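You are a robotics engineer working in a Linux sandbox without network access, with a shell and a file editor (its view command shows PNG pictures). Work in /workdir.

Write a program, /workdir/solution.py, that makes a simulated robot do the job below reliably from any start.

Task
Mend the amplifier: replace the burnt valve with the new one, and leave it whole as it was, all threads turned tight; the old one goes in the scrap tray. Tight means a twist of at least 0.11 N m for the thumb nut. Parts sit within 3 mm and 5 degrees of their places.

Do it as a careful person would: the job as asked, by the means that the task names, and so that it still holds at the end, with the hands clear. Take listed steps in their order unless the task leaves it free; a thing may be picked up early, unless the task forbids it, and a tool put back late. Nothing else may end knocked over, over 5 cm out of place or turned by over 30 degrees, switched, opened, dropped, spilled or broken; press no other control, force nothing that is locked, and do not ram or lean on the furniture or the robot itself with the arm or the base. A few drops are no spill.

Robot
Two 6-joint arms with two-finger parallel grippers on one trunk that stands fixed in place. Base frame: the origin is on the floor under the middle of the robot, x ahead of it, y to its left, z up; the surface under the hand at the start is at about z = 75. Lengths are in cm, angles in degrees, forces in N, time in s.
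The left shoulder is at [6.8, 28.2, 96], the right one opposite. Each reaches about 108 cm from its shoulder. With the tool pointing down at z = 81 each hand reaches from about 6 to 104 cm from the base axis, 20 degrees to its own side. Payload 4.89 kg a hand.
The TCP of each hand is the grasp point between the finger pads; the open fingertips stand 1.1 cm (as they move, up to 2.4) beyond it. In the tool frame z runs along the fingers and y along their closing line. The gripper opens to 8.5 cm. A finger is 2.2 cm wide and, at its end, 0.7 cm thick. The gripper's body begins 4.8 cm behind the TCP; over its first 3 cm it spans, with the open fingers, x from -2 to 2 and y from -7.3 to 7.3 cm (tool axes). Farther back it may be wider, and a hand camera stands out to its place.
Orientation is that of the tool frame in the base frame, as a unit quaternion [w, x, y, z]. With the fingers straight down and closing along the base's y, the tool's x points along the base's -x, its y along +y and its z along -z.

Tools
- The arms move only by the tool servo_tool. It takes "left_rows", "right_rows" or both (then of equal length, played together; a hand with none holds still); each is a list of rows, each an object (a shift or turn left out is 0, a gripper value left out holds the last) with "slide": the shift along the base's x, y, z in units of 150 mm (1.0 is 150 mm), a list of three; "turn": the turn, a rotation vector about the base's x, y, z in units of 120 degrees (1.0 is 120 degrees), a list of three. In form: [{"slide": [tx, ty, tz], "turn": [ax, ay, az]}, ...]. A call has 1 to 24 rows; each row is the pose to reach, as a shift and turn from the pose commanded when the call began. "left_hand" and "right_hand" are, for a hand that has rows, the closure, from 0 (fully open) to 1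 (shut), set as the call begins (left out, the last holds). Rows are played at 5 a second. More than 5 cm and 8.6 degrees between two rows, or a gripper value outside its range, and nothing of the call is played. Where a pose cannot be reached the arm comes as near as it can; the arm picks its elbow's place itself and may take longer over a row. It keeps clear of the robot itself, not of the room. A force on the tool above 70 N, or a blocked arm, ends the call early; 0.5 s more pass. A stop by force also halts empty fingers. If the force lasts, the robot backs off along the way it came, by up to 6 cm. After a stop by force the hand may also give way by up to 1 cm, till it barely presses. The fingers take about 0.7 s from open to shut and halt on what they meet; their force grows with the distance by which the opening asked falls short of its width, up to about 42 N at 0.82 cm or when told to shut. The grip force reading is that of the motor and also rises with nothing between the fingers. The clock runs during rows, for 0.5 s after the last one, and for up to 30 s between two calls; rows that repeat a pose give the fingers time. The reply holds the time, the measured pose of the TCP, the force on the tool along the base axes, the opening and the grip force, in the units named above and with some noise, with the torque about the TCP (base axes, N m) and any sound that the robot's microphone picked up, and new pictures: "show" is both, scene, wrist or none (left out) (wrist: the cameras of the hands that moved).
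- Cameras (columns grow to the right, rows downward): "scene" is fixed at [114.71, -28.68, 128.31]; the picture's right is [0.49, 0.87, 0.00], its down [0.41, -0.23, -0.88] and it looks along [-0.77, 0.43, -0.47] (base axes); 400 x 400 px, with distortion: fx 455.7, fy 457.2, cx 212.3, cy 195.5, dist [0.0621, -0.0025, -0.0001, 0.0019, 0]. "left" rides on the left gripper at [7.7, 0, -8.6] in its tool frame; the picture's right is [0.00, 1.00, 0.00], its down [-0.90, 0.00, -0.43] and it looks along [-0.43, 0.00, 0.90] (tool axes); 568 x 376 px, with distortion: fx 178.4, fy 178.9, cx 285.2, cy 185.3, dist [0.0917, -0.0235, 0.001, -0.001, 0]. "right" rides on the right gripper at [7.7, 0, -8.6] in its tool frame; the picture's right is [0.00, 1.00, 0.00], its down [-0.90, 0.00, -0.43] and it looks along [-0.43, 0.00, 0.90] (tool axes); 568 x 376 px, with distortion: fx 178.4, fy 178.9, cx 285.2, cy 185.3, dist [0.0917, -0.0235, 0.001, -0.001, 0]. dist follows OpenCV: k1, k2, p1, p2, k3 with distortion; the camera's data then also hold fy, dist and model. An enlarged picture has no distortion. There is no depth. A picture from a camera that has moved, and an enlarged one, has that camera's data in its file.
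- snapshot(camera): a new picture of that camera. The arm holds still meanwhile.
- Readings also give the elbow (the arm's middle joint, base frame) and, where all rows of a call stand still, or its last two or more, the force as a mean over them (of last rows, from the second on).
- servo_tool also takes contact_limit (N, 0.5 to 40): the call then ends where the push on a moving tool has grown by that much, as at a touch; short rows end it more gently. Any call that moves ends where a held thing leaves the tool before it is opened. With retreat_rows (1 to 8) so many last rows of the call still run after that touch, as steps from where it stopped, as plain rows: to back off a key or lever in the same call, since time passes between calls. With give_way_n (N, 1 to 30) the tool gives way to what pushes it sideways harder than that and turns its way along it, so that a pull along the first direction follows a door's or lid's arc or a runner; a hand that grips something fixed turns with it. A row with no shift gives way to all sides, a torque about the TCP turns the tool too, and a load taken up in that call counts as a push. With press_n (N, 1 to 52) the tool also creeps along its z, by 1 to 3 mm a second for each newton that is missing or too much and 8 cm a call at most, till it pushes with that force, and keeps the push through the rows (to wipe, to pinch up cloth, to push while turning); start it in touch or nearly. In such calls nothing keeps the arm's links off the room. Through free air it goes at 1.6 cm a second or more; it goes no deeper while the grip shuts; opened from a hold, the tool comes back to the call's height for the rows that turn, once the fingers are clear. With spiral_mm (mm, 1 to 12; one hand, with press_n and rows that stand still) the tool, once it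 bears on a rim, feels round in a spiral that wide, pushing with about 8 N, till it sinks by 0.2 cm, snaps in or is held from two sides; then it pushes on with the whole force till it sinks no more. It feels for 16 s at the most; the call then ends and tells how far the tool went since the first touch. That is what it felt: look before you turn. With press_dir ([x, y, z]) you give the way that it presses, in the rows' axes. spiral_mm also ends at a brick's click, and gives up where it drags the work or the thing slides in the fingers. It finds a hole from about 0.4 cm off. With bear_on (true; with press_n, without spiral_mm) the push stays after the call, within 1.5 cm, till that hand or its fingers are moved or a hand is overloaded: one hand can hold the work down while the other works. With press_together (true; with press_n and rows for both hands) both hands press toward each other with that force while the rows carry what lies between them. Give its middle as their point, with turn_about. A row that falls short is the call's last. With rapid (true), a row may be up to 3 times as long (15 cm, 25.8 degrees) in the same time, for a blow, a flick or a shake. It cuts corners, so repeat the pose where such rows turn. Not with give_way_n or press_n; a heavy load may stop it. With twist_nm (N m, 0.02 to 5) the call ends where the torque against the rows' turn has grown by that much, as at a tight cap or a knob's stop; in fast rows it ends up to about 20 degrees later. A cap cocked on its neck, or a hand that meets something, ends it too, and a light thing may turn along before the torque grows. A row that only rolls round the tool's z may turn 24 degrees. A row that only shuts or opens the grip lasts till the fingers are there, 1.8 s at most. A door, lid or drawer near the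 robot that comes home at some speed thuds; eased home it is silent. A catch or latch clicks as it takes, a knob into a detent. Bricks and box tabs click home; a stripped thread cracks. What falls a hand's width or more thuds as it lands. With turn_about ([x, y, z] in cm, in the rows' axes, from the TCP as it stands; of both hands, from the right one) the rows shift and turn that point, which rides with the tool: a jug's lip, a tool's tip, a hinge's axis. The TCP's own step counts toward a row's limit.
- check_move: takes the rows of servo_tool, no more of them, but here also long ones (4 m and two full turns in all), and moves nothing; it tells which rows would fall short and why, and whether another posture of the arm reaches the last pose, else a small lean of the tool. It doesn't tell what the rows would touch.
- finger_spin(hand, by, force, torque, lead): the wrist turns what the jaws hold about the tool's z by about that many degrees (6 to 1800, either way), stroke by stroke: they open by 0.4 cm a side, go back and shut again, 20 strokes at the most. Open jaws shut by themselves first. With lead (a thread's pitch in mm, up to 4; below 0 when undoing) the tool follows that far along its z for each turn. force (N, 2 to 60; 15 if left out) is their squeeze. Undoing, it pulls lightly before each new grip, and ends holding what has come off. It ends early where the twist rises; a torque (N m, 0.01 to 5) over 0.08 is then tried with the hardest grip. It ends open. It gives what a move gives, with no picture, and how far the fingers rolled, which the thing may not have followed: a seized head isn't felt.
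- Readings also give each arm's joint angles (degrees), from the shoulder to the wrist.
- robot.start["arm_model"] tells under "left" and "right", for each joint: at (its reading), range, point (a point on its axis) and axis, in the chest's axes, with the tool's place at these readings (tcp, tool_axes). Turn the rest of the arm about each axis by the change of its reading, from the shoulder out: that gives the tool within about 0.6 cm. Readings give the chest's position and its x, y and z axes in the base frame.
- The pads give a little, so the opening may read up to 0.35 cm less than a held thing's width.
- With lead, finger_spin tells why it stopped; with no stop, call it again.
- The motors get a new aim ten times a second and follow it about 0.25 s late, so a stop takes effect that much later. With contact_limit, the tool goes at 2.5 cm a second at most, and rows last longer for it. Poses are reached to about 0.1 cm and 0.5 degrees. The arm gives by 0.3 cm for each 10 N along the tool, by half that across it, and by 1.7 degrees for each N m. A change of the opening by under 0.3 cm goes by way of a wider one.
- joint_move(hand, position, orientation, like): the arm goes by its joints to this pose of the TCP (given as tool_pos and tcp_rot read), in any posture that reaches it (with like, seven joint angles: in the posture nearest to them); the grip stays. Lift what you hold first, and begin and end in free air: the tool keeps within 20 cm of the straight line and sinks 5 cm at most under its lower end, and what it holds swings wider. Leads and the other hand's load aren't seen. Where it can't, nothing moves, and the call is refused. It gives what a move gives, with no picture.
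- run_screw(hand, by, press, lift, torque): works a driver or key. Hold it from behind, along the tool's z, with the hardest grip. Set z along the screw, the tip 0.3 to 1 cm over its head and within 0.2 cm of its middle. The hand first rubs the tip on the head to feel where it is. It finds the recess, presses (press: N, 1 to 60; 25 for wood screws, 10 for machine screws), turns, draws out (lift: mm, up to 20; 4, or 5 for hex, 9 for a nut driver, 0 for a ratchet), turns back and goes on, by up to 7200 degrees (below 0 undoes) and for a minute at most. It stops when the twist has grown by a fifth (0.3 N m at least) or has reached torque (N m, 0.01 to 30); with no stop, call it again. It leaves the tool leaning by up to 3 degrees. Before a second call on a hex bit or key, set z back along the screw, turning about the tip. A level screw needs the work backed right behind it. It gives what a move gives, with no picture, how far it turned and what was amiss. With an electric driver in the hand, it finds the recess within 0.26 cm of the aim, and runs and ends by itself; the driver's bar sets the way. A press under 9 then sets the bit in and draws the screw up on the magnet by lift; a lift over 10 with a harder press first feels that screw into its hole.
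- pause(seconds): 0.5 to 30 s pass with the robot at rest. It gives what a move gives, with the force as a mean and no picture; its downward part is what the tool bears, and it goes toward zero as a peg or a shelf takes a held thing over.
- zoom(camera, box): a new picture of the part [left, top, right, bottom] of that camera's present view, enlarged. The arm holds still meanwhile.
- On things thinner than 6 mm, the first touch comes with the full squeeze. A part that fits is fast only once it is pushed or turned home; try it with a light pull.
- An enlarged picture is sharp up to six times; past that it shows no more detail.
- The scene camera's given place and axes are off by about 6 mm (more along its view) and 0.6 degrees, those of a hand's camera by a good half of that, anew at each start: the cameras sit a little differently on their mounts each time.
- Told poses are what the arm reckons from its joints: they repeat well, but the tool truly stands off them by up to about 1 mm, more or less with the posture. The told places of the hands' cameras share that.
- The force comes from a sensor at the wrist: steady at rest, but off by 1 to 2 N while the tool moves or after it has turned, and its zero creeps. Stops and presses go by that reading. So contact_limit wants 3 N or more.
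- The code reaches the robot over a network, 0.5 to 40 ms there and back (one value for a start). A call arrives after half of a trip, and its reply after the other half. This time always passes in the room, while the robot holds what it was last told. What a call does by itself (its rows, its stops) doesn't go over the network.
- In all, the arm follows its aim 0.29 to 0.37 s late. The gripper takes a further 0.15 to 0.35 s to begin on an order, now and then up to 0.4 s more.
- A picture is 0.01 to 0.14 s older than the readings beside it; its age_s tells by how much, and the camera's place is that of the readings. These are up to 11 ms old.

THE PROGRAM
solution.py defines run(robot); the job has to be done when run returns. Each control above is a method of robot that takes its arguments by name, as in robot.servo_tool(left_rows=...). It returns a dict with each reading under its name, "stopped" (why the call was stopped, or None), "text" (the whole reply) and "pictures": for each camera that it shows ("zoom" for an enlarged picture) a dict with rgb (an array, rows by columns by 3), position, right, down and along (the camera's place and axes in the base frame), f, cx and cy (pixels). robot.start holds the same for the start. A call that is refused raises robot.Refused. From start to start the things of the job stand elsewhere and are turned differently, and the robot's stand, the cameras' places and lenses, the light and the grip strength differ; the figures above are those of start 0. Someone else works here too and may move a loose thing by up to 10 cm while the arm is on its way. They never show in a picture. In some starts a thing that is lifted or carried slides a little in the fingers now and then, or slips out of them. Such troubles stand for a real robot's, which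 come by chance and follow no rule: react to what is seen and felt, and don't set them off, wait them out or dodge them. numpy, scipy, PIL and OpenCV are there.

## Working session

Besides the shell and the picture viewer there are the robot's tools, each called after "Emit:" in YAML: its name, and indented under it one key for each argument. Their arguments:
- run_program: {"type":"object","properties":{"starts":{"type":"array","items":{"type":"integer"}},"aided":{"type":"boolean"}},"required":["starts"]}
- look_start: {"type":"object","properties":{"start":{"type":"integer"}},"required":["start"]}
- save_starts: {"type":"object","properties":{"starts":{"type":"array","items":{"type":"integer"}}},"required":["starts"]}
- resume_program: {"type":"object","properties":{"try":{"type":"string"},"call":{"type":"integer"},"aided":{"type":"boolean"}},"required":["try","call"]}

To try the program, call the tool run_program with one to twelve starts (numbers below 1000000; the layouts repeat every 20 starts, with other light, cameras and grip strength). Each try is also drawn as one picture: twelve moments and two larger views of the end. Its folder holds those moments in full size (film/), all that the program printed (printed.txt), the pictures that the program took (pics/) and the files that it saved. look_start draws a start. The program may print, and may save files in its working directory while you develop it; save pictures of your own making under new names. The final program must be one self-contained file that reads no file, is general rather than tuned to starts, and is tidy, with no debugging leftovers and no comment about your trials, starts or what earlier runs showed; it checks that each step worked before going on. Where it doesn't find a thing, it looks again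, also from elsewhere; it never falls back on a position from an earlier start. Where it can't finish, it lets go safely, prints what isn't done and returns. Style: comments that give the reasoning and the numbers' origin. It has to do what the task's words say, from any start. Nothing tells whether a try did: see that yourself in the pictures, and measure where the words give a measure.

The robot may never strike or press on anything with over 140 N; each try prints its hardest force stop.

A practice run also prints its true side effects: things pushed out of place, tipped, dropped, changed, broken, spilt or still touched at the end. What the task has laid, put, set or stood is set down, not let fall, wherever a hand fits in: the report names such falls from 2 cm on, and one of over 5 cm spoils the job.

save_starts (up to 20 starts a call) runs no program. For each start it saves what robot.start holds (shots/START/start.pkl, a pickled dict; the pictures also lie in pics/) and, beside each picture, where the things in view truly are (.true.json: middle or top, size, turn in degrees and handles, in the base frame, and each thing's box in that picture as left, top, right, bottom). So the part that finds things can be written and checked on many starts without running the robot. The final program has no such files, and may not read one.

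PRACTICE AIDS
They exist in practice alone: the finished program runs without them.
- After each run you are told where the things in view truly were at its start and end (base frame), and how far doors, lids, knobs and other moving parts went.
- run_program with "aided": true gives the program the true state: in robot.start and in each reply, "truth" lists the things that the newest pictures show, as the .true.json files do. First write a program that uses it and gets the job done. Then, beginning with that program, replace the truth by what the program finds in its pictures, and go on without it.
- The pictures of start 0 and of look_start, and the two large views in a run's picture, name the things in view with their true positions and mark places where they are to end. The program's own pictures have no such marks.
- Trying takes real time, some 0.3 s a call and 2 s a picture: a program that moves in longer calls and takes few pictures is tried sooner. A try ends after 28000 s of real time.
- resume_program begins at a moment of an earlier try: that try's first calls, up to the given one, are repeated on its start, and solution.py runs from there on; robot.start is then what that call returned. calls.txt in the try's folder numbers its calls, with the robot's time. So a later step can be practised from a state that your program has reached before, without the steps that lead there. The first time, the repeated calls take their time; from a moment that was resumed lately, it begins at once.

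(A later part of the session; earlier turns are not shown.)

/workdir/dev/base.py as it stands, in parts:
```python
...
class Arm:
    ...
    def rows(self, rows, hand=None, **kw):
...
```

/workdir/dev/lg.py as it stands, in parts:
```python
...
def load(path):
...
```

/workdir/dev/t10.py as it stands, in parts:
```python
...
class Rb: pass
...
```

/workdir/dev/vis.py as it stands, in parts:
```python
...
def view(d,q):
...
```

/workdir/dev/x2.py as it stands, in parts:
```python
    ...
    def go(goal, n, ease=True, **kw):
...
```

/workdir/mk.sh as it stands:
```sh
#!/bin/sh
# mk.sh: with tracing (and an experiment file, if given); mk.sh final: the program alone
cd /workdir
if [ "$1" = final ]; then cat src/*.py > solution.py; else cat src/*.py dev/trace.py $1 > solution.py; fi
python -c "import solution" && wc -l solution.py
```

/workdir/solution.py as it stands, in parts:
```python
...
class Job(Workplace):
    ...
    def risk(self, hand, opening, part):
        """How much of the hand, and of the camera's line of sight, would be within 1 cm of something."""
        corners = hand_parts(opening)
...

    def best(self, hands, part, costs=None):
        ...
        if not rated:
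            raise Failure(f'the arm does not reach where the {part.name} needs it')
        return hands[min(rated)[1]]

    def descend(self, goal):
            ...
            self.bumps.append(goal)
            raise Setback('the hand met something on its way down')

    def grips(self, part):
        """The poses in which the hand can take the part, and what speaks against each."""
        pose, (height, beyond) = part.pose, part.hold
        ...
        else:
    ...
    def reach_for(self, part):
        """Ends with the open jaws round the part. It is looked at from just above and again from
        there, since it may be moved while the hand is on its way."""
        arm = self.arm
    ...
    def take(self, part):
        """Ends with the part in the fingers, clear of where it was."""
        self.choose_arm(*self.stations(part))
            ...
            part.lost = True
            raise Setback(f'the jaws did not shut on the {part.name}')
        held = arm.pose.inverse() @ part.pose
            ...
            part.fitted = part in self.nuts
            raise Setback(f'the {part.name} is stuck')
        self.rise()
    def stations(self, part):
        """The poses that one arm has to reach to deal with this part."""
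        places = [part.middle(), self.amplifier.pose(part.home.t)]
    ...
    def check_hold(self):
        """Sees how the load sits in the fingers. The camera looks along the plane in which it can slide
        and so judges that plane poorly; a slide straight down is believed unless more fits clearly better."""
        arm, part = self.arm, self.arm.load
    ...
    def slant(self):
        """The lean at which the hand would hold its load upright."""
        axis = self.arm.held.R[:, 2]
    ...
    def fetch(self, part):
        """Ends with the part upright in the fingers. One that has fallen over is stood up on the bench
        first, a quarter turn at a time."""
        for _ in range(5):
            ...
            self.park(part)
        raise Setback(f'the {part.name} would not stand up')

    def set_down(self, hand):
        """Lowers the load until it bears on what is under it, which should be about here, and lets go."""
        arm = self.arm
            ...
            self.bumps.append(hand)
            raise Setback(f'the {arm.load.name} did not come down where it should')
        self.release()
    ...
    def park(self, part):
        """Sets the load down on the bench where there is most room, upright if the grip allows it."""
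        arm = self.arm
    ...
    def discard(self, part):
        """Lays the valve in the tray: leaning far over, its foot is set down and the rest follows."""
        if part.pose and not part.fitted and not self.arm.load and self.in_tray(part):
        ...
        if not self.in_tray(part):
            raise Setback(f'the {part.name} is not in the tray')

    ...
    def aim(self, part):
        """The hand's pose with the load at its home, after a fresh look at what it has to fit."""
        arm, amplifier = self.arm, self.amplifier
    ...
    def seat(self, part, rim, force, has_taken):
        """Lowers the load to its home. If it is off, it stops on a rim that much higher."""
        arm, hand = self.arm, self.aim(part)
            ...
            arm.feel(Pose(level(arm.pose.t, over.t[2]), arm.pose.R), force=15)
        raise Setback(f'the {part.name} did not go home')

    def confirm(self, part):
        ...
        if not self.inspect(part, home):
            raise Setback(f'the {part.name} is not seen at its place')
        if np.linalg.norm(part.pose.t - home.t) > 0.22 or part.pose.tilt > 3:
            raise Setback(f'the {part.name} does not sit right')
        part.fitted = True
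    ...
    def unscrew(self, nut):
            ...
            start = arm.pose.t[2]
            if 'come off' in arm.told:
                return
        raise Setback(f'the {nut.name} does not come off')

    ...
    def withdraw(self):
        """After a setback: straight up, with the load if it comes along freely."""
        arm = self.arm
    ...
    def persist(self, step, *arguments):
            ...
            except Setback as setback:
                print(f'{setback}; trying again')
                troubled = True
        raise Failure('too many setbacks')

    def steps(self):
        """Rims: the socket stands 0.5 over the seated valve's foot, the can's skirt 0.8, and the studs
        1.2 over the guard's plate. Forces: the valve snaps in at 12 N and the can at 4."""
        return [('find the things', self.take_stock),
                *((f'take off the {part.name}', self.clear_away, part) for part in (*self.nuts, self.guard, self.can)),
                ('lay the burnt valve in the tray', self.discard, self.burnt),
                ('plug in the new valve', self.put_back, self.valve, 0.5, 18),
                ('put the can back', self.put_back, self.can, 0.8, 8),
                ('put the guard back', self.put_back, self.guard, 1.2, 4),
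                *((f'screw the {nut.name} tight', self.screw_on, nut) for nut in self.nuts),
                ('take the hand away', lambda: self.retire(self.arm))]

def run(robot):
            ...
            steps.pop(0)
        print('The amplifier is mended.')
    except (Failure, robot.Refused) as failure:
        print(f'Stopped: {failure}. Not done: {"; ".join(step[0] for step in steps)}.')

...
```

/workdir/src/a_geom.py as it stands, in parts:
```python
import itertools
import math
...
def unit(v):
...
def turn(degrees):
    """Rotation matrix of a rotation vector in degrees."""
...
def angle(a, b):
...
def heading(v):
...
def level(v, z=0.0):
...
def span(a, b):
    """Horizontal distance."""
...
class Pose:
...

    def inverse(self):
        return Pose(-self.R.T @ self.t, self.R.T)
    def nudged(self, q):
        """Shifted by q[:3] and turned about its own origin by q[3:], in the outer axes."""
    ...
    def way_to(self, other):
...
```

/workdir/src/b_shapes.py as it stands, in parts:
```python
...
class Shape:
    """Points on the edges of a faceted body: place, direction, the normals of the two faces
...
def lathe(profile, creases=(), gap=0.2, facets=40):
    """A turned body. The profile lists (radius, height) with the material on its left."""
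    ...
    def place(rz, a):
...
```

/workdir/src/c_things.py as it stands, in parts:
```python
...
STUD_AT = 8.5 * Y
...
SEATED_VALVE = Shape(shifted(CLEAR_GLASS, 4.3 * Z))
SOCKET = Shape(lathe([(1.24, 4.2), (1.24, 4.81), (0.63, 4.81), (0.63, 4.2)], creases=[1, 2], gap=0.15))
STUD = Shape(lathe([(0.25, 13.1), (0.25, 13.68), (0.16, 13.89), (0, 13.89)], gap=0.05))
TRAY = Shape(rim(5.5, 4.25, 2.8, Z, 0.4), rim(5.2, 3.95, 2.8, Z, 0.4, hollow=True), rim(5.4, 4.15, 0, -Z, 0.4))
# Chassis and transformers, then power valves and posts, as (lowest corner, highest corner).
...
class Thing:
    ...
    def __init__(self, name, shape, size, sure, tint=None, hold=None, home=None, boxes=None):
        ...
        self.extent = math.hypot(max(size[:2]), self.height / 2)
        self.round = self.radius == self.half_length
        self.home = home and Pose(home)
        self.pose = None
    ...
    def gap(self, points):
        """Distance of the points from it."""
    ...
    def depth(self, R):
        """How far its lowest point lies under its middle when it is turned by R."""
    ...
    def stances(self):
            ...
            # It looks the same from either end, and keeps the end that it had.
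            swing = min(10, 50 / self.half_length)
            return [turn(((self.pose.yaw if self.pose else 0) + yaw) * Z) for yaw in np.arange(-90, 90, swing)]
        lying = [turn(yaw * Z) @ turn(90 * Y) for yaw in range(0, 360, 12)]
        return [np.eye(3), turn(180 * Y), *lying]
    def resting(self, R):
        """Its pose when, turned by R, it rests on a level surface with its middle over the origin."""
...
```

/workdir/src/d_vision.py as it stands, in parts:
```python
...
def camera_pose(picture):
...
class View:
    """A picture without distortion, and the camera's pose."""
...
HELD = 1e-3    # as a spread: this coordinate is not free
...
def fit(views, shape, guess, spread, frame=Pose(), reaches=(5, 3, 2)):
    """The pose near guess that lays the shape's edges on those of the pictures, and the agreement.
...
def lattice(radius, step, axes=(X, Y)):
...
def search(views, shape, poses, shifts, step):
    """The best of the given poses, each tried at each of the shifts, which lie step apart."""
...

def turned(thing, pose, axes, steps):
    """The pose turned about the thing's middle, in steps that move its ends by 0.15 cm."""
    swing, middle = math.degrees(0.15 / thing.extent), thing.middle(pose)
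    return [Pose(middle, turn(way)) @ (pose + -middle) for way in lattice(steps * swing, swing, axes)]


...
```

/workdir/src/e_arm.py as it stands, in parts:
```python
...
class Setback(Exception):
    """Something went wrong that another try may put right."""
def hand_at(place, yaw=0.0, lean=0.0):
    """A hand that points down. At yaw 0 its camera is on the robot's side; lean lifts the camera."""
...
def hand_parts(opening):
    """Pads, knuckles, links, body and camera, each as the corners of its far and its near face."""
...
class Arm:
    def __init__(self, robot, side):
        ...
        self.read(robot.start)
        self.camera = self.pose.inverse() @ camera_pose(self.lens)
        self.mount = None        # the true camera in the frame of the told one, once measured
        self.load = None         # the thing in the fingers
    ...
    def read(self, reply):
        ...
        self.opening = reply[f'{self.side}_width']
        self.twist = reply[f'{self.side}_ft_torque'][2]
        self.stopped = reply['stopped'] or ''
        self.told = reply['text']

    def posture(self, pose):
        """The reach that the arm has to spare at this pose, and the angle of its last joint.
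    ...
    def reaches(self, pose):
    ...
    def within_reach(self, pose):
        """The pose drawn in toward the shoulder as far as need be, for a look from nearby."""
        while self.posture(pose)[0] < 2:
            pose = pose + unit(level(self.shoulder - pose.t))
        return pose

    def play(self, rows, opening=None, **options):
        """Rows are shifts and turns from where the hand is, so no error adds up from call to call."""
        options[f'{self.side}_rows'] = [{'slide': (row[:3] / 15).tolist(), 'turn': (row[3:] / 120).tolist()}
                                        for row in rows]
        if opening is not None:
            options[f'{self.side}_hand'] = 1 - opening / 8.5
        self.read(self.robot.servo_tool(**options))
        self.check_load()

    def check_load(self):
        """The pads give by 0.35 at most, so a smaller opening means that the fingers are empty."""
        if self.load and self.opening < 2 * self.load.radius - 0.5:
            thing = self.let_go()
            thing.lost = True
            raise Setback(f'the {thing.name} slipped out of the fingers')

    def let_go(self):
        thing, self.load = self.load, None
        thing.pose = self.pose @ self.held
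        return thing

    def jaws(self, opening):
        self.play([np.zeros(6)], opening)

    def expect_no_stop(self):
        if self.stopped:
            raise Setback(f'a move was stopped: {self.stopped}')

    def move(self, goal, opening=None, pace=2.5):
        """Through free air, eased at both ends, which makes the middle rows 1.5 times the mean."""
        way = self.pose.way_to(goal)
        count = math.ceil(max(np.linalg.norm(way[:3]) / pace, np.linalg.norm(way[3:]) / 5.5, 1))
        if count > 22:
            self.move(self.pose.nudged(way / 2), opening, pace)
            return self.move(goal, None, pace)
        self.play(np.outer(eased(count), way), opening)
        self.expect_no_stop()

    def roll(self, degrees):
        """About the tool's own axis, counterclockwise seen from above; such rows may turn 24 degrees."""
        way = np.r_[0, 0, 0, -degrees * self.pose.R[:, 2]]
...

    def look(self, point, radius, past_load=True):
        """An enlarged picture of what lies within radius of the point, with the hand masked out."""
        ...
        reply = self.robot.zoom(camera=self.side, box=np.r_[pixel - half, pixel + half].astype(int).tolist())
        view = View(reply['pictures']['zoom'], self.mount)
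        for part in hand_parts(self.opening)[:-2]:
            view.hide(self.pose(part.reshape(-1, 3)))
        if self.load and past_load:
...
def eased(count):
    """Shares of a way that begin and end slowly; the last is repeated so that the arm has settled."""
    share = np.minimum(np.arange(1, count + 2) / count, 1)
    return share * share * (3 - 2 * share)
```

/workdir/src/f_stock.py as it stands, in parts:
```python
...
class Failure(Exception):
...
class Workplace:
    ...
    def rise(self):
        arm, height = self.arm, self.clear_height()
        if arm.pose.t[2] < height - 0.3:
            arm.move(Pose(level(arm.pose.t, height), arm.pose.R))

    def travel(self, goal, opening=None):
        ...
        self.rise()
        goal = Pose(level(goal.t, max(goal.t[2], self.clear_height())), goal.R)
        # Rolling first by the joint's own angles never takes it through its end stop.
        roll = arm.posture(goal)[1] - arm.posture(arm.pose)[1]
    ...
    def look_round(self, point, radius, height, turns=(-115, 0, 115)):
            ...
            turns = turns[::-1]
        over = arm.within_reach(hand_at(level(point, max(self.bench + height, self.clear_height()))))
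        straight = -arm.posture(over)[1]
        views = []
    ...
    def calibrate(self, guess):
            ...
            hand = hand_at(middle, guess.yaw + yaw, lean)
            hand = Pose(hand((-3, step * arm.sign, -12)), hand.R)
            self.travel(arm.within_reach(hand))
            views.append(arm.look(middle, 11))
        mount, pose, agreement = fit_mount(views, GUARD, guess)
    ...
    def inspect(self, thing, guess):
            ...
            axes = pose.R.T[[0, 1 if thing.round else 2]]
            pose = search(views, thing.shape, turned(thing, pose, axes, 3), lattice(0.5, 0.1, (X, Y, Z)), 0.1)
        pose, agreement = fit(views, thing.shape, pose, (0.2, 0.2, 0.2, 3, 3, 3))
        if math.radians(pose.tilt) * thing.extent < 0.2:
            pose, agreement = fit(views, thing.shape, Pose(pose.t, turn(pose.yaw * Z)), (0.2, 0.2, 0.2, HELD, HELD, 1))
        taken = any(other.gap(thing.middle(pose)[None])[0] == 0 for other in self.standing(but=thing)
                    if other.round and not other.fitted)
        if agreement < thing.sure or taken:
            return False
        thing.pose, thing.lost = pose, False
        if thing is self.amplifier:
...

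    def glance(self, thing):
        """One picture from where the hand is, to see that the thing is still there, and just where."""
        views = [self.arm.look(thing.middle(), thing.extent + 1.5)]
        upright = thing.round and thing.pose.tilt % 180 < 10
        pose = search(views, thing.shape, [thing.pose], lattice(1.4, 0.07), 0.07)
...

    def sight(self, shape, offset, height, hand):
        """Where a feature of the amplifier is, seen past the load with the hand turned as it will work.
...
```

View /workdir/view/m.png

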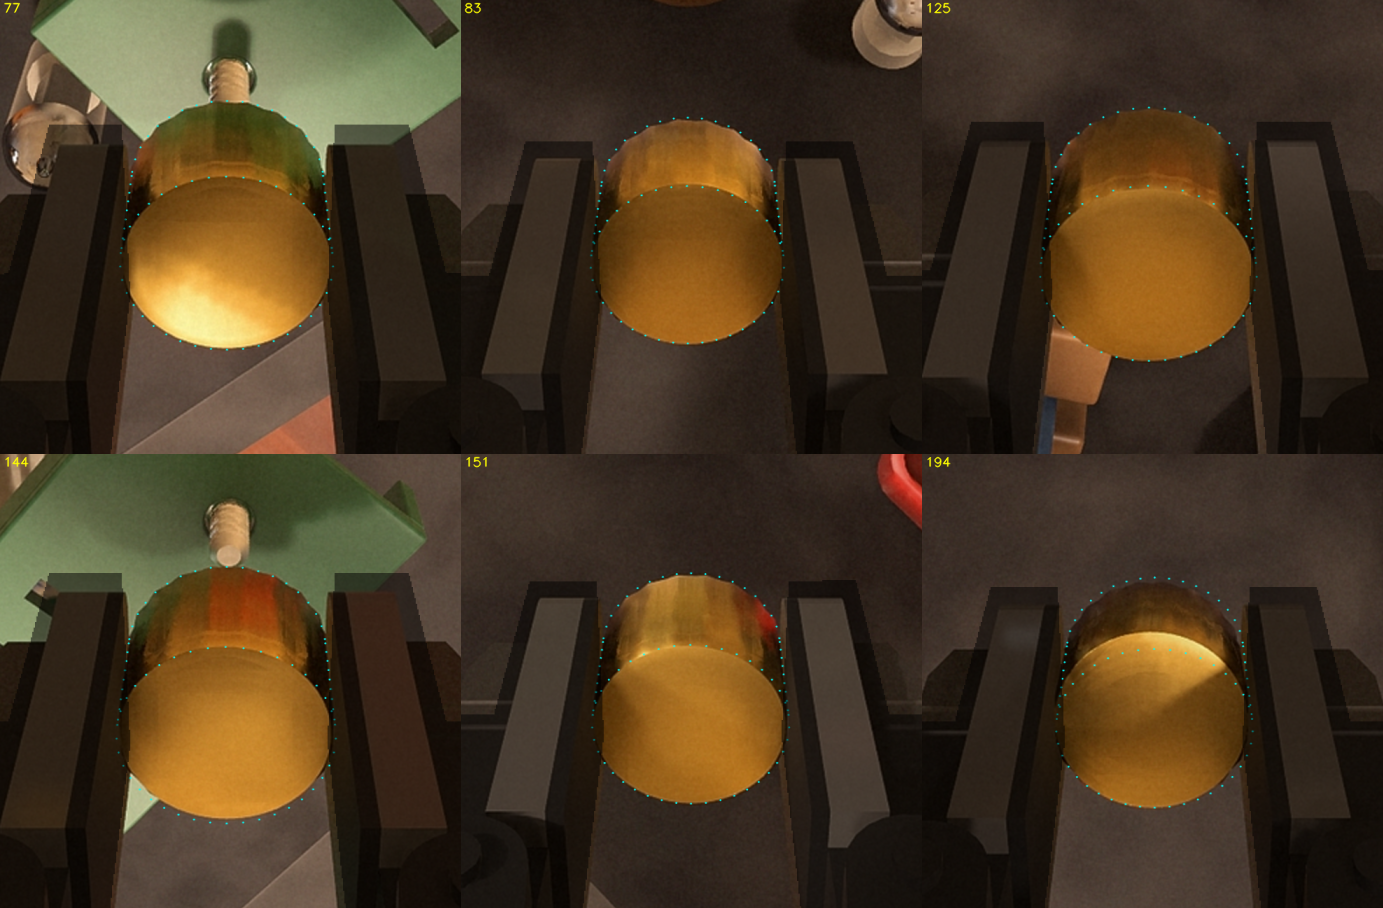

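```bash
cd /workdir && cp -r src dev/src_017 && python - <<'E'
import re
def sub(path, old, new, count=1):
    s=open(path).read()
    assert old in s, (path, old)
    open(path,'w').write(s.replace(old,new,count))

# ---- geometry
sub('src/a_geom.py', '''    def inverse(self):''', '''    def __sub__(self, shift):
        return Pose(self.t - shift, self.R)

    def at_height(self, z):
        return Pose(level(self.t, z), self.R)

    def inverse(self):''')

# ---- things
sub('src/c_things.py', '''STUD = Shape(lathe([(0.25, 13.1), (0.25, 13.68), (0.16, 13.89), (0, 13.89)], gap=0.05))
''', '''STUD_END = [(0.25, 13.68), (0.16, 13.89), (0, 13.89)]
STUD = Shape(lathe([(0.25, 13.1), *STUD_END], gap=0.05))
POST = Shape(lathe([(0.5, 9), (0.5, 12.7), (0.25, 12.7), *STUD_END], creases=[1], gap=0.1))
''')
sub('src/c_things.py', '''        self.round = self.radius == self.half_length
''', '''        self.swing = math.degrees(0.15 / self.extent)    # a turn that moves its ends by 0.15 cm
        self.round = self.radius == self.half_length
''')
sub('src/c_things.py', '''            swing = min(10, 50 / self.half_length)
            return [turn(((self.pose.yaw if self.pose else 0) + yaw) * Z) for yaw in np.arange(-90, 90, swing)]
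''', '''            yaws = np.arange(-90, 90, min(10, 50 / self.half_length))
            return [turn(((self.pose.yaw if self.pose else 0) + yaw) * Z) for yaw in yaws]
        if not self.pose:
            return [np.eye(3)]
''')
sub('src/d_vision.py', '''def turned(thing, pose, axes, steps):
    """The pose turned about the thing's middle, in steps that move its ends by 0.15 cm."""
    swing, middle = math.degrees(0.15 / thing.extent), thing.middle(pose)
    return [Pose(middle, turn(way)) @ (pose + -middle) for way in lattice(steps * swing, swing, axes)]
''', '''def turned(thing, pose, axes, most):
    """The pose turned about the thing's middle by up to so many degrees, in small steps."""
    middle = thing.middle(pose)
    return [Pose(middle, turn(way)) @ (pose - middle) for way in lattice(most, thing.swing, axes)]
''')

# ---- arm
s=open('src/e_arm.py').read()
a=s.index('    def play(self'); b=s.index('    def look(self')
s=s[:a]+'''    def play(self, rows, opening=None, **options):
        """Rows are shifts and turns from the aim."""
        options[f'{self.side}_rows'] = [{'slide': (row[:3] / 15).tolist(), 'turn': (row[3:] / 120).tolist()}
                                        for row in rows]
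        if opening is not None:
            options[f'{self.side}_hand'] = 1 - opening / 8.5
        self.read(self.robot.servo_tool(**options))
        self.aim = self.pose if self.stopped or 'turn_about' in options else self.aim.nudged(rows[-1])
        # The pads give by 0.35 at most, so a smaller opening means that the fingers are empty.
        if self.load and self.opening < 2 * self.load.radius - 0.5:
            thing = self.let_go()
            thing.lost = True
            raise Setback(f'the {thing.name} slipped out of the fingers')
        if self.stopped and 'asked' not in self.stopped:
            raise Setback(f'a move was stopped: {self.stopped}')

    def let_go(self):
        thing, self.load = self.load, None
        thing.pose = self.pose @ self.held
        return thing

    def jaws(self, opening):
        self.play([np.zeros(6)], opening)

    def move(self, goal, opening=None, within=0.2):
        """Through free air. The joints stick and may leave the hand 0.1 off; where that matters,
        what is missing is added. Easing makes the middle rows 1.5 times as long as the mean."""
        for _ in range(4):
            way = self.aim.way_to(goal)
            count = math.ceil(max(np.linalg.norm(way[:3]) / 2.5, np.linalg.norm(way[3:]) / 5.5, 1))
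            calls = math.ceil(count / 22)
            for _ in range(calls):
                self.play(np.outer(eased(math.ceil(count / calls)), way / calls), opening)
            if np.linalg.norm(self.pose.t - goal.t) < within:
                return
            self.aim = self.pose

    def roll(self, degrees, sink=0.0, pace=15.5, **options):
        """About the tool's own axis, counterclockwise seen from above; such rows may turn 24 degrees."""
        way = np.r_[-sink * Z, -degrees * self.aim.R[:, 2]]
        self.play(np.outer(eased(max(1, math.ceil(abs(degrees) / pace))), way), **options)

    def spin(self, **orders):
        self.read(self.robot.finger_spin(hand=self.side, **orders))
        self.aim = self.pose

    def feel(self, goal, force=4, pace=0.5):
        """Toward the goal until the push has grown by force. Tells whether it did."""
        start, way = self.aim, self.aim.way_to(goal)
        length = max(np.linalg.norm(way[:3]), 0.01)
        count = math.ceil(max(length / pace, np.linalg.norm(way[3:]) / 2))
        for left in range(count, 0, -24):
            self.play(np.outer(np.arange(1, min(left, 24) + 1) / count, way), contact_limit=force)
            if self.stopped:
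                self.aim = start.nudged(way * np.clip((self.pose.t - start.t) @ way[:3] / length ** 2, 0, 1))
                return True
        return False

'''+s[b:]
s=s.replace('''        self.camera = self.pose.inverse() @ camera_pose(self.lens)
''','''        self.aim = self.pose     # the pose that was last commanded
        self.camera = self.pose.inverse() @ camera_pose(self.lens)
''')
s=s.replace("        self.twist = reply[f'{self.side}_ft_torque'][2]\n","")
s=s.replace("        self.told = reply['text']\n","")
s=s.replace('''        view = View(reply['pictures']['zoom'], self.mount)
''','''        view = View(reply['pictures']['zoom'], self.mount)
        self.pose = view.told @ self.camera.inverse()
''')
s=s.replace('''    """Shares of a way that begin and end slowly; the last is repeated so that the arm has settled."""
    share = np.minimum(np.arange(1, count + 2) / count, 1)''','''    """Shares of a way that begin and end slowly; the last is repeated twice so that the arm has settled."""
    share = np.minimum(np.arange(1, count + 3) / count, 1)''')
s=s.replace('''        while self.posture(pose)[0] < 2:
            pose = pose + unit(level(self.shoulder - pose.t))''','''        while self.posture(pose)[0] < 1:
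            pose = pose + 0.5 * unit(level(self.shoulder - pose.t))''')
open('src/e_arm.py','w').write(s)

# ---- stock
sub('src/f_stock.py', '''        if arm.pose.t[2] < height - 0.3:
            arm.move(Pose(level(arm.pose.t, height), arm.pose.R))''', '''        if arm.aim.t[2] < height - 0.3:
            arm.move(arm.within_reach(arm.aim.at_height(height)))''')
sub('src/f_stock.py', '''        goal = Pose(level(goal.t, max(goal.t[2], self.clear_height())), goal.R)
''', '''        goal = arm.within_reach(goal.at_height(max(goal.t[2], self.clear_height())))
''')
sub('src/f_stock.py', '''        over = arm.within_reach(hand_at(level(point, max(self.bench + height, self.clear_height()))))
''', '''        over = arm.within_reach(hand_at(level(point, max(self.bench + height, self.clear_height()))))
''')
sub('src/f_stock.py', '''            hand = Pose(hand((-3, step * arm.sign, -12)), hand.R)
            self.travel(arm.within_reach(hand))
''', '''            self.travel(Pose(hand((-3, step * arm.sign, -12)), hand.R))
''')
sub('src/f_stock.py', '''            pose = search(views, thing.shape, turned(thing, pose, axes, 3), lattice(0.5, 0.1, (X, Y, Z)), 0.1)
''', '''            poses = turned(thing, pose, axes, 3 * thing.swing)
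            pose = search(views, thing.shape, poses, lattice(0.5, 0.1, (X, Y, Z)), 0.1)
''')
sub('src/f_stock.py', '''        taken = any(other.gap(thing.middle(pose)[None])[0] == 0 for other in self.standing(but=thing)
                    if other.round and not other.fitted)
        if agreement < thing.sure or taken:
            return False
''', '''        # The two nuts look alike, and so do the two valves.
        twins = [other for other in self.standing(but=thing) if other.radius == thing.radius]
        if agreement < thing.sure or any(twin.gap(thing.middle(pose)[None]) == 0 for twin in twins):
            return False
''')
sub('src/f_stock.py', '''    def glance(self, thing):''', '''    def look_again(self, thing):
        if not self.inspect(thing, thing.pose):
            self.find(thing)

    def glance(self, thing):''')
sub('src/f_stock.py', "upright = thing.round and thing.pose.tilt % 180 < 10", "upright = thing.round and not 10 < thing.pose.tilt < 170")
s=open('src/f_stock.py').read()
a=s.index('    def sight(self')
s=s[:a]+'''    def sight(self, shape, feature, hand, aside):
        """How far a feature of the amplifier stands off its known place. Told poses are off by up to 0.1
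        with the posture; a look with the hand turned as it will work cancels that. The hand steps aside
        so that its load does not hide the feature."""
        point = self.amplifier.pose(feature)
        guess = Pose(level(point, self.bench), self.amplifier.pose.R)
        self.travel(Pose(guess.t - hand.R @ aside, hand.R))
        views = [self.arm.look(point, 3)]
        pose = search(views, shape, [guess], lattice(0.45, 0.03), 0.03)
        pose, agreement = fit(views, shape, pose, (0.1, 0.1, HELD, HELD, HELD, HELD), reaches=(3, 2))
        if agreement < 0.35:
            self.amplifier.lost = True
            raise Setback('the amplifier is not where it was')
        return pose.t - guess.t

'''
open('src/f_stock.py','w').write(s)
E
cat > src/g_job.py <<'E'

# ---------------------------------------------------------------- handling

ROOM = 1.4      # the jaws open this much wider than a part
SQUEEZE = 0.8   # and shut this much narrower, which gives about their full force
STEEPEST = 60   # the hand's largest lean, camera up: there its wrist just clears the bench
PITCH = 0.08    # of the studs: a nut rises by 0.5 cm in the six and a quarter turns that free it
TIGHT = 0.17    # N m: half as much again as is asked; the pads slip from about 0.2 on
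# Where a part stands on a rim, it is tried at these shifts; all parts fit within about 0.12 cm.
FEEL_ROUND = [np.zeros(3)] + [turn(a * Z) @ (r * X) for r, n in ((0.13, 6), (0.27, 10)) for a in np.arange(n) * 360 / n]


class Job(Workplace):
    def __init__(self, robot):
        super().__init__(robot)
        self.bumps = []          # poses at which the hand met something unforeseen

    def risk(self, hand, opening, part):
        """How much of the hand, and of the camera's line of sight, would be within 1 cm of something."""
        corners = hand_parts(opening)
        lines = np.linspace(corners[:, 0], corners[:, 1], 6)
        skin = np.concatenate([lines, (lines + np.roll(lines, 1, axis=2)) / 2]).reshape(-1, 3)
        points = hand(np.concatenate([skin, np.linspace(self.arm.camera.t, 2 * Z, 12)]))
        gaps = np.min([thing.gap(points) for thing in self.standing(but=part)], axis=0)
        risk = np.sum(np.maximum(0, 1 - gaps) ** 2) + 5 * np.sum(gaps == 0)
        # The clutter's outline is rough, so it counts for less.
        risk += 0.1 * np.sum(np.maximum(0, 1 - self.clutter.query(points)[0]) ** 2)
        return risk + 10 * sum(span(hand.t, bump.t) < 3 and angle(hand.R[:, 0], bump.R[:, 0]) < 25
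                               for bump in self.bumps)

    def best(self, part, options):
        """Of these poses of the hand, each with what speaks against it, the clearest that the arm reaches.
        A wrist near the middle of its range breaks ties."""
        arm, opening = self.arm, 2 * part.radius + ROOM
        options = [(hand, cost + abs(arm.posture(hand)[1]) / 1000) for hand, cost in options if arm.reaches(hand)]
        if not options:
            raise Failure(f'the arm does not reach where the {part.name} needs it')
        return min(options, key=lambda option: self.risk(option[0], opening, part) + option[1])[0]

    def descend(self, goal):
        if self.arm.feel(goal):
            self.bumps.append(goal)
            raise Setback('the hand met something on its way down')

    def grips(self, part):
        """The poses in which the hand can take the part, and what speaks against each."""
        pose, (height, beyond) = part.pose, part.hold
        point = pose(height * Z)
        if not part.round:
            turns = [(pose.R @ hand_at(point, yaw).R, 0) for yaw in (-90, 90)]
        elif pose.tilt < 10:
            # Jaws that shut from front to back pass between the power valves.
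            turns = [(hand_at(point, pose.yaw + yaw).R, 0.3 * (yaw % 180 != 90)) for yaw in range(0, 360, 15)]
        elif pose.tilt > 170:
            turns = [(hand_at(point, yaw, -30).R, 0) for yaw in range(0, 360, 15)]
        else:
            # The jaws shut across its axis. With the camera down at the part's top end, the hand can
            # then swing it upright; any other grip only serves to carry it to where there is room.
            yaw = heading(pose.R[:, 2]) + 180
            ways = [(yaw, lean) for lean in (-30, -15, 0, 15)] + [(yaw + 180, lean) for lean in (15, 0)]
            turns = [(hand_at(point, *way).R, 3 * (way != ways[0] and pose.tilt > 55)) for way in ways]
        floor = part.middle()[2] - part.depth(pose.R)
        for R, cost in turns:
            hand = Pose(point - beyond * R[:, 2], R)
            tips = hand(hand_parts(2 * part.radius)[0, 0])[:, 2].min()
            yield hand + max(0, floor + 0.2 - tips) * Z, cost

    def reach_for(self, part):
        """Ends with the open jaws round the part. It is looked at from just above and again from
        there, since it may be moved while the hand is on its way."""
        arm, hand = self.arm, self.best(part, self.grips(part))
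        grip = part.pose.inverse() @ hand
        above = (part.middle()[2] + part.depth(part.pose.R) + 3.6 - hand.t[2]) * Z
        self.travel(hand, 2 * part.radius + ROOM)
        self.descend(hand + above)
        self.glance(part)
        arm.move(part.pose @ grip + above)
        self.descend(part.pose @ grip)
        self.glance(part)
        self.descend(part.pose @ grip)

    def take(self, part):
        """Ends with the part in the fingers, clear of where it was."""
        self.choose_arm(*self.stations(part))
        arm = self.arm
        self.reach_for(part)
        if part in self.nuts and span(part.pose.t, self.amplifier.pose(part.home.t)) < 0.4:
            self.unscrew(part)
        else:
            arm.jaws(2 * part.radius - SQUEEZE)
        if abs(arm.opening - 2 * part.radius) > 0.4:
            part.lost = True
            raise Setback(f'the jaws did not shut on the {part.name}')
        held = arm.pose.inverse() @ part.pose
        # The jaws have centred the part between them.
        arm.load, arm.held, part.fitted = part, held - held(part.hold[0] * Z)[1] * Y, False
        # The valve leaves its socket at 10 N, the other parts with less.
        if arm.feel(arm.aim + part.height * Z, force=20):
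            self.release()
            raise Setback(f'the {part.name} is stuck')
        self.rise()

    def stations(self, part):
        """The poses that one arm has to reach to deal with this part."""
        places = [part.middle(), self.amplifier.pose(part.home.t)]
        hands = [hand_at(level(place, self.clear_height())) for place in places]
        return hands + [hand_at(self.tray.middle(), 180, STEEPEST)] * (part is self.burnt)

    def check_hold(self):
        """Sees how the load sits in the fingers. The camera looks along the plane in which it can slide
        and so judges that plane poorly; a slide straight down is believed if it explains the picture."""
        arm, part = self.arm, self.arm.load
        views = [arm.look(part.middle(arm.pose @ arm.held), part.extent + 1.5, past_load=False)]
        hand, was = arm.pose, arm.pose @ arm.held
        pose = search(views, part.shape, [was], lattice(1.2, 0.03, [hand.R[:, 2]]), 0.05)
        arm.held, simple = fit(views, part.shape, hand.inverse() @ pose, (HELD / 10, 0.05, 0.3, HELD, HELD, HELD), hand)
        if simple < 0.6:
            pose = search(views, part.shape, turned(part, was, [hand.R[:, 1]], 20),
                          lattice(1.2, 0.06, hand.R.T[[0, 2]]), 0.06)
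            held, agreement = fit(views, part.shape, hand.inverse() @ pose, (0.2, 0.05, 0.2, HELD, 2, HELD), hand)
            if agreement > simple + 0.1:
                arm.held = held

    def slant(self):
        """The lean at which the hand would hold its load upright."""
        axis = self.arm.held.R[:, 2]
        return math.degrees(math.atan2(axis[0], -axis[2]))

    def fetch(self, part):
        """Ends with the part upright in the fingers. One that has fallen over is stood up on the bench
        first, a quarter turn at a time."""
        for _ in range(5):
            if self.amplifier.lost or part.lost:
                self.look_again(self.amplifier)
            if not self.arm.load:
                if part.lost:
                    part.fitted = False
                    self.find(part)
                self.take(part)
            self.check_hold()
            if abs(self.slant()) < 6:
                return
            self.park(part)
        raise Setback(f'the {part.name} would not stand up')

    def set_down(self, hand):
        """Lowers the load until it bears on what is under it, which should be about here, and lets go."""
        arm = self.arm
        self.travel(hand)
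        touched = arm.feel(hand + 0.8 * Z) or arm.feel(hand - 1.2 * Z, pace=0.1)
        if not touched or arm.pose.t[2] > hand.t[2] + 1.5:
            self.bumps.append(hand)
            raise Setback(f'the {arm.load.name} did not come down where it should')
        self.release()
        self.rise()

    def release(self):
        part = self.arm.let_go()
        self.arm.jaws(2 * part.radius + ROOM)

    def park(self, part):
        """Sets the load down on the bench where there is most room, upright if the grip allows it."""
        arm = self.arm
        lean = STEEPEST + 3 - (STEEPEST + 3 - self.slant()) % 90
        spots = self.work_area(1)
        outline = np.outer(np.linspace(-1, 1, 7), self.amplifier.pose.R[:, 1]) * (part.half_length - part.radius)
        points = (spots[:, None] + outline).reshape(-1, 3)
        # The fifth nearest point of the clutter, since a stain on the mat may have left a few.
        gaps = [self.clutter.query(points, [5])[0][:, 0], *(thing.gap(points) for thing in self.standing())]
        room = np.min(gaps, axis=0).reshape(len(spots), -1).min(1) - part.radius
        merit = np.minimum(room, 6) - 0.05 * np.linalg.norm(spots - self.amplifier.pose.t, axis=1)
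        spot = next(spot for spot in spots[np.argsort(-merit)]
                    if arm.posture(hand_at(spot + 24 * Z))[0] > 1 and all(span(spot, b.t) > 5 for b in self.bumps))
        if part.round:
            # A leaning hand keeps its wrist on the robot's side, where the bench ends.
            yaws = range(135, 226, 15) if lean > 20 else range(0, 360, 15)
            turns = [hand_at(spot, yaw, lean).R @ arm.held.R for yaw in yaws]
        else:
            turns = [self.amplifier.pose.R]
        hand = self.best(part, [((part.resting(R) + spot) @ arm.held.inverse(), 0) for R in turns])
        self.set_down(hand)
        part.pose = hand @ arm.held

    def clear_away(self, part):
        self.fetch(part)
        self.park(part)

    def discard(self, part):
        """Lays the valve in the tray: leaning far over, its foot is set down and the rest follows."""
        if not part.fitted and not self.arm.load and self.in_tray(part):
            return
        self.fetch(part)
        arm, tray = self.arm, self.tray
        self.look_again(tray)
        turns = [hand_at(tray.pose.t, yaw, STEEPEST - 3).R @ arm.held.R for yaw in range(135, 226, 15)]
        hand = self.best(part, [((part.resting(R) + tray.pose(0.4 * Z)) @ arm.held.inverse(), 0) for R in turns])
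        self.travel(hand)
        self.descend(hand + 4 * Z)
        was = tray.pose.t
        self.glance(tray)
        self.set_down(hand + (tray.pose.t - was))
        part.lost = True
        if not self.in_tray(part):
            raise Setback(f'the {part.name} is not in the tray')

    def in_tray(self, part):
        if part.lost:
            self.find(part)
        return np.all(abs(self.tray.pose.inverse()(part.middle())) < (5.2, 3.95, 3.5))

    # ---- putting together

    def line_up(self, part):
        """The hand's pose with the load at its home, after a fresh look at what it has to fit."""
        arm, amplifier = self.arm, self.amplifier

        def hand_for(yaw):
            return amplifier.pose @ part.home @ Pose(R=turn(yaw * Z)) @ arm.held.inverse()

        # A part goes back turned as it was, but a nut needs most of the wrist's range for its first turn.
        options = [(hand_for(yaw), 0.3 * (yaw != 0)) for yaw in (range(0, 360, 15) if part.round else [0])]
        if part in self.nuts:
            options = [option for option in options if arm.posture(option[0])[1] > 140]
        hand = self.best(part, options)
        yaw = (amplifier.pose.inverse() @ hand @ arm.held).yaw
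        if part is self.guard:
            aside = 6, 6 * np.sign(hand.R[:, 1] @ (hand.t - arm.shoulder)), 0
            left, right = (self.sight(POST, way * STUD_AT + 12.5 * Z, hand, aside) for way in (1, -1))
            swing = math.degrees((right - left) @ amplifier.pose.R[:, 0] / (2 * STUD_AT[1]))
            self.place_amplifier(amplifier.pose.nudged(np.r_[(left + right) / 2, swing * Z]))
        else:
            shape, height, aside = ((STUD, 13.5, 2) if part in self.nuts else
                                    (SOCKET, 4.8, 5) if part is self.valve else (SEATED_VALVE, 7, 5))
            self.place_amplifier(amplifier.pose + self.sight(shape, level(part.home.t, height), hand, aside * X))
        self.travel(hand_for(yaw))
        self.check_hold()
        return hand_for(yaw)

    def seat(self, part, rim, force, has_taken):
        """Lowers the load to its home. If it is off, it stops on a rim that much higher."""
        arm, hand = self.arm, self.line_up(part)
        for shift in FEEL_ROUND:
            over = hand + shift + (rim + 0.4) * Z
            arm.move(over.at_height(max(arm.aim.t[2], over.t[2])))
            if arm.feel(over) and arm.pose.t[2] > over.t[2] + 0.6:
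                break
            arm.move(over.at_height(arm.aim.t[2]), within=0.04)
            # The arm gives by 0.03 cm for each newton.
            touched = arm.feel(hand + shift - (0.4 + 0.03 * force) * Z, force, pace=0.1)
            if touched and has_taken(arm.pose.t[2] - hand.t[2]):
                return
            arm.feel(arm.aim.at_height(over.t[2]), force=15)
        self.amplifier.lost = True
        raise Setback(f'the {part.name} did not go home')

    def confirm(self, part):
        """Checks that the part sits at its home: within 0.22 cm and 3 degrees, to leave a margin."""
        home = self.amplifier.pose @ part.home
        self.rise()
        part.lost = True
        if not self.inspect(part, home):
            raise Setback(f'the {part.name} is not seen at its place')
        if np.linalg.norm(part.pose.t - home.t) > 0.22 or part.pose.tilt > 3:
            raise Setback(f'the {part.name} does not sit right')
        part.fitted = True

    def put_back(self, part, rim, force):
        self.fetch(part)
        self.seat(part, rim, force, lambda high: high < rim / 2)
        self.release()
        self.confirm(part)

    # ---- threads; a call of finger_spin lasts for a good two turns

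    def unscrew(self, nut):
        arm = self.arm
        for _ in range(5):
            height = arm.pose.t[2]
            arm.spin(by=-1800, force=40, lead=-10 * PITCH)
            nut.pose += (arm.pose.t[2] - height) * Z
            if 'come off' in arm.stopped:
                return
        nut.lost = True
        raise Setback(f'the {nut.name} does not come off')

    def start_thread(self, high):
        """Turns the nut on about its own axis; it has taken if it then withstands a light pull. Its foot
        stands 0.45 high where it has slipped over the stud's end, and 0.8 where it has not."""
        arm = self.arm
        if high > 0.9:
            return False
        axis = ((arm.pose @ arm.held).t - arm.pose.t).tolist()
        arm.roll(-300, sink=0.05 + PITCH, turn_about=axis)
        if arm.feel(arm.aim + 0.6 * Z, pace=0.1):
            return True
        arm.roll(300, turn_about=axis)
        return False

    def tighten(self, nut):
        """Runs the nut down, then proves the twist with the hardest grip."""
        arm = self.arm
        arm.roll(-arm.posture(arm.aim)[1])
        arm.move(hand_at(self.amplifier.pose(nut.home.t) + (sum(nut.hold) + 0.4) * Z, arm.aim.yaw + 180), within=0.06)
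        for _ in range(5):
            arm.spin(by=1800, force=15, torque=TIGHT, lead=10 * PITCH)
            if arm.stopped:
                break
        arm.jaws(0)
        arm.roll(-45, pace=2.5, twist_nm=TIGHT)
        tight = bool(arm.stopped)
        arm.jaws(2 * nut.radius + ROOM)
        return tight

    def screw_on(self, nut):
        self.fetch(nut)
        self.seat(nut, 0.85, 4, self.start_thread)
        self.release()
        if not self.tighten(nut):
            raise Setback(f'the {nut.name} does not come tight')
        self.confirm(nut)

    # ---- the whole

    def withdraw(self):
        """After a setback: straight up, with the load if it comes along freely."""
        arm = self.arm
        if arm.load and arm.feel(arm.aim + Z, force=15):
            arm.let_go().lost = True
        if not arm.load:
            arm.jaws(min(arm.opening + 1, 8.5))
        self.rise()

    def persist(self, step, *arguments):
        for attempt in range(8):
            try:
                if attempt:
                    self.withdraw()
                return step(*arguments)
            except Setback as setback:
                print(f'{setback}; trying again')
        raise Failure('too many setbacks')

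    def give_up(self):
        """Puts down what is held, on a free place or else on whatever is under it, and clears the hand."""
        arm = self.arm
        try:
            self.withdraw()
            if arm.load:
                self.park(arm.load)
        except (Setback, Failure):
            if arm.load:
                arm.feel(arm.aim.at_height(self.bench))
                self.release()
        self.retire(arm)

    def steps(self):
        """Rims: the socket stands 0.5 over the seated valve's foot, the can's skirt 0.8, and the studs
        1.2 over the guard's plate. Forces: the valve snaps in at 12 N and the can at 4."""
        return [('find the things', self.take_stock),
                *((f'take off the {part.name}', self.clear_away, part) for part in (*self.nuts, self.guard, self.can)),
                ('lay the burnt valve in the tray', self.discard, self.burnt),
                ('plug in the new valve', self.put_back, self.valve, 0.5, 18),
                ('put the can back', self.put_back, self.can, 0.8, 8),
                ('put the guard back', self.put_back, self.guard, 1.2, 4),
                *((f'screw the {nut.name} tight', self.screw_on, nut) for nut in self.nuts),
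                ('take the hand away', lambda: self.retire(self.arm))]


def run(robot):
    job = Job(robot)
    steps = job.steps()
    try:
        while steps:
            job.persist(*steps[0][1:])
            steps.pop(0)
        print('The amplifier is mended.')
    except (Failure, robot.Refused) as failure:
        print(f'Stopped: {failure}. Not done: {"; ".join(step[0] for step in steps)}.')
        with contextlib.suppress(Setback, robot.Refused):
            job.give_up()
E
sed -i 's/^import itertools/import contextlib\nimport itertools/' src/a_geom.py
./mk.sh && cat > dev/t15.py <<'E'
from vis import *
from t10 import Rb
np.set_printoptions(suppress=True,linewidth=200,precision=2)
r=Rb(); r.start=pickle.load(open('/workdir/shots/15/start.pkl','rb')); J=Job(r); J.arm=A=J.arms[0]
J.clutter=cKDTree(np.zeros((5,3)))
J.place_amplifier(Pose([81,3,75]))
print('shoulder',A.shoulder)
for z in (86,93.5,98,100): print(z,[round(A.posture(hand_at([81,y,z]))[0],1) for y in (11.5,3,-5.5)], round(A.posture(hand_at([85,-17,z],180,57))[0],1))
for part,off in ((J.nuts[0],[]),(J.guard,J.nuts),(J.can,[J.guard]),(J.burnt,[J.can])):
    for o in off: o.lost=True
    print(part.name,[(round(h.yaw),round(J.risk(h,2*part.radius+ROOM,part),1)) for h,c in J.grips(part)])
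E
cd dev && python t15.py
```

```text
1292 solution.py
shoulder [ 6.01 42.02 96.  ]
86 [np.float64(10.4), np.float64(6.9), np.float64(2.6)] 5.7
93.5 [np.float64(8.5), np.float64(5.1), np.float64(1.0)] 5.7
98 [np.float64(7.1), np.float64(3.7), np.float64(-0.4)] 5.4
100 [np.float64(6.4), np.float64(3.0), np.float64(-1.0)] 5.2
left nut [(180, np.float64(10.6)), (-165, np.float64(10.8)), (-150, np.float64(11.3)), (-135, np.float64(11.3)), (-120, np.float64(11.3)), (-105, np.float64(11.9)), (-90, np.float64(12.0)), (-75, np.float64(11.9)), (-60, np.float64(11.3)), (-45, np.float64(11.3)), (-30, np.float64(11.3)), (-15, np.float64(10.8)), (0, np.float64(10.6)), (15, np.float64(10.8)), (30, np.float64(11.3)), (45, np.float64(11.3)), (60, np.float64(11.3)), (75, np.float64(11.9)), (90, np.float64(12.0)), (105, np.float64(11.9)), (120, np.float64(11.3)), (135, np.float64(11.3)), (150, np.float64(11.3)), (165, np.float64(10.8))]
guard [(90, np.float64(0.1)), (-90, np.float64(0.1))]
can [(180, np.float64(107.8)), (-165, np.float64(88.0)), (-150, np.float64(49.2)), (-135, np.float64(15.3)), (-120, np.float64(6.3)), (-105, np.float64(6.2)), (-90, np.float64(6.2)), (-75, np.float64(6.2)), (-60, np.float64(6.3)), (-45, np.float64(15.3)), (-30, np.float64(49.2)), (-15, np.float64(88.0)), (0, np.float64(107.8)), (15, np.float64(88.0)), (30, np.float64(49.2)), (45, np.float64(15.3)), (60, np.float64(6.3)), (75, np.float64(6.2)), (90, np.float64(6.2)), (105, np.float64(6.2)), (120, np.float64(6.3)), (135, np.float64(15.3)), (150, np.float64(49.2)), (165, np.float64(88.0))]
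burnt valve [(180, np.float64(109.8)), (-165, np.float64(169.7)), (-150, np.float64(118.5)), (-135, np.float64(33.6)), (-120, np.float64(1.4)), (-105, np.float64(0.4)), (-90, np.float64(0.5)), (-75, np.float64(0.4)), (-60, np.float64(1.4)), (-45, np.float64(33.6)), (-30, np.float64(118.5)), (-15, np.float64(169.7)), (0, np.float64(109.8)), (15, np.float64(169.7)), (30, np.float64(118.5)), (45, np.float64(33.6)), (60, np.float64(1.4)), (75, np.float64(0.4)), (90, np.float64(0.5)), (105, np.float64(0.4)), (120, np.float64(1.4)), (135, np.float64(33.6)), (150, np.float64(118.5)), (165, np.float64(169.7))]
```

```bash
cd /workdir && sed -i 's/while self.posture(pose)\[0\] < 1:/while self.posture(pose)[0] < 0.5:/' src/e_arm.py && ./mk.sh
```

```text
1292 solution.py
```

Emit:
run_program:
  starts: [0,15]
  aided: true

```text
start 0: the program ran to its end; ended at 1320 s after 414 calls; force stops 0; side effects: none; picture: runs/019_start0/film.png
truly, at the start (base frame, cm): valve guard middle [61.0, 13.0, 87.2], turned -90.0 degrees; new valve middle [58.7, 28.5, 77.8], turned -166.0 degrees; power valve middle [61.0, 17.4, 83.1], turned -90.0 degrees; power valve middle [61.0, 8.6, 83.1], turned -90.0 degrees; screening can middle [61.0, 13.0, 82.7], turned -90.0 degrees; thumb nut middle [61.0, 21.5, 88.7], turned -90.0 degrees; thumb nut middle [61.0, 4.5, 88.7], turned -90.0 degrees; burnt valve middle [61.0, 13.0, 82.2], turned -90.0 degrees; scrap top [65.0, -7.0, 75.4], turned -90.0 degrees; valve holder middle [65.0, 30.0, 76.2], turned -90.0 degrees; scrap tray middle [65.0, -7.0, 76.4], turned -90.0 degrees; amplifier middle [64.0, 13.0, 81.9], turned -90.0 degrees; marker middle [75.8, 34.9, 75.7], turned -86.0 degrees; charger switch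 middle [80.7, 28.6, 78.0], turned to -12.0 degrees (shut -12.0, open 12.0); drive middle [81.8, 44.0, 80.8], turned -90.0 degrees; guitar pick middle [76.9, -6.9, 75.1], turned -90.0 degrees
truly, at the end (base frame, cm): valve guard middle [61.0, 13.0, 87.2], turned -90.0 degrees; new valve middle [61.0, 13.0, 82.2], turned -165.0 degrees; power valve middle [61.0, 17.4, 83.1], turned -90.0 degrees; power valve middle [61.0, 8.6, 83.1], turned -90.0 degrees; screening can middle [61.0, 13.0, 82.7], turned -91.0 degrees; thumb nut middle [61.0, 21.5, 88.7], turned 85.0 degrees; thumb nut middle [61.0, 4.5, 88.7], turned 62.0 degrees; burnt valve middle [64.4, -6.5, 76.4], turned -61.0 degrees; scrap top [65.0, -7.0, 75.4], turned -90.0 degrees; valve holder middle [65.0, 30.0, 76.2], turned -90.0 degrees
truly, parts that move: charger switch turns from -12 (shut) to 12 (open) degrees: -12 at the start, -12 to -12 on the way, -12 at the end; second spring contact slides from 0 (shut) to 4 (open) mm: -0 at the start, -0 to -0 on the way, -0 at the end; first spring contact slides from 0 (shut) to 4 (open) mm: -0 at the start, -0 to -0 on the way, -0 at the end; copy button slides from 0 (shut) to 2 (open) mm: -0 at the start, -0 to -0 on the way, -0 at the end; dock switch turns from -12 (shut) to 12 (open) degrees: -12 at the start, -12 to -12 on the way, -12 at the end
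The amplifier is mended.

start 15: the program ran to its end; ended at 1383 s after 443 calls; force stops 0; side effects: none; picture: runs/019_start15/film.png
truly, at the start (base frame, cm): valve guard middle [81.0, 3.0, 87.2], turned -90.0 degrees; new valve middle [73.0, 16.4, 77.8], turned -166.0 degrees; power valve middle [81.0, 7.4, 83.1], turned -90.0 degrees; power valve middle [81.0, -1.4, 83.1], turned -90.0 degrees; screening can middle [81.0, 3.0, 82.7], turned -90.0 degrees; thumb nut middle [81.0, 11.5, 88.7], turned -90.0 degrees; thumb nut middle [81.0, -5.5, 88.7], turned -90.0 degrees; burnt valve middle [81.0, 3.0, 82.2], turned -90.0 degrees; scrap top [85.0, -17.0, 75.4], turned -90.0 degrees; valve holder middle [85.0, 20.0, 76.2], turned -90.0 degrees
truly, at the end (base frame, cm): valve guard middle [81.0, 2.9, 87.2], turned -91.0 degrees; new valve middle [81.0, 3.0, 82.1], turned -168.0 degrees; power valve middle [81.0, 7.4, 83.1], turned -90.0 degrees; power valve middle [81.0, -1.4, 83.1], turned -90.0 degrees; screening can middle [81.0, 3.0, 82.7], turned -90.0 degrees; thumb nut middle [81.0, 11.5, 88.7], turned 70.0 degrees; thumb nut middle [81.0, -5.5, 88.7], turned 57.0 degrees; burnt valve middle [84.8, -16.6, 76.5], turned -91.0 degrees; scrap top [85.0, -17.0, 75.4], turned -90.0 degrees
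truly, parts that move: charger switch turns from -12 (shut) to 12 (open) degrees: -12 at the start, -12 to -12 on the way, -12 at the end; second spring contact slides from 0 (shut) to 4 (open) mm: -0 at the start, -0 to -0 on the way, -0 at the end; first spring contact slides from 0 (shut) to 4 (open) mm: -0 at the start, -0 to -0 on the way, -0 at the end; copy button slides from 0 (shut) to 2 (open) mm: -0 at the start, -0 to -0 on the way, -0 at the end; dock switch turns from -12 (shut) to 12 (open) degrees: -12 at the start, -12 to -12 on the way, -12 at the end
the new valve is not seen at its place; trying again
The amplifier is mended.
```

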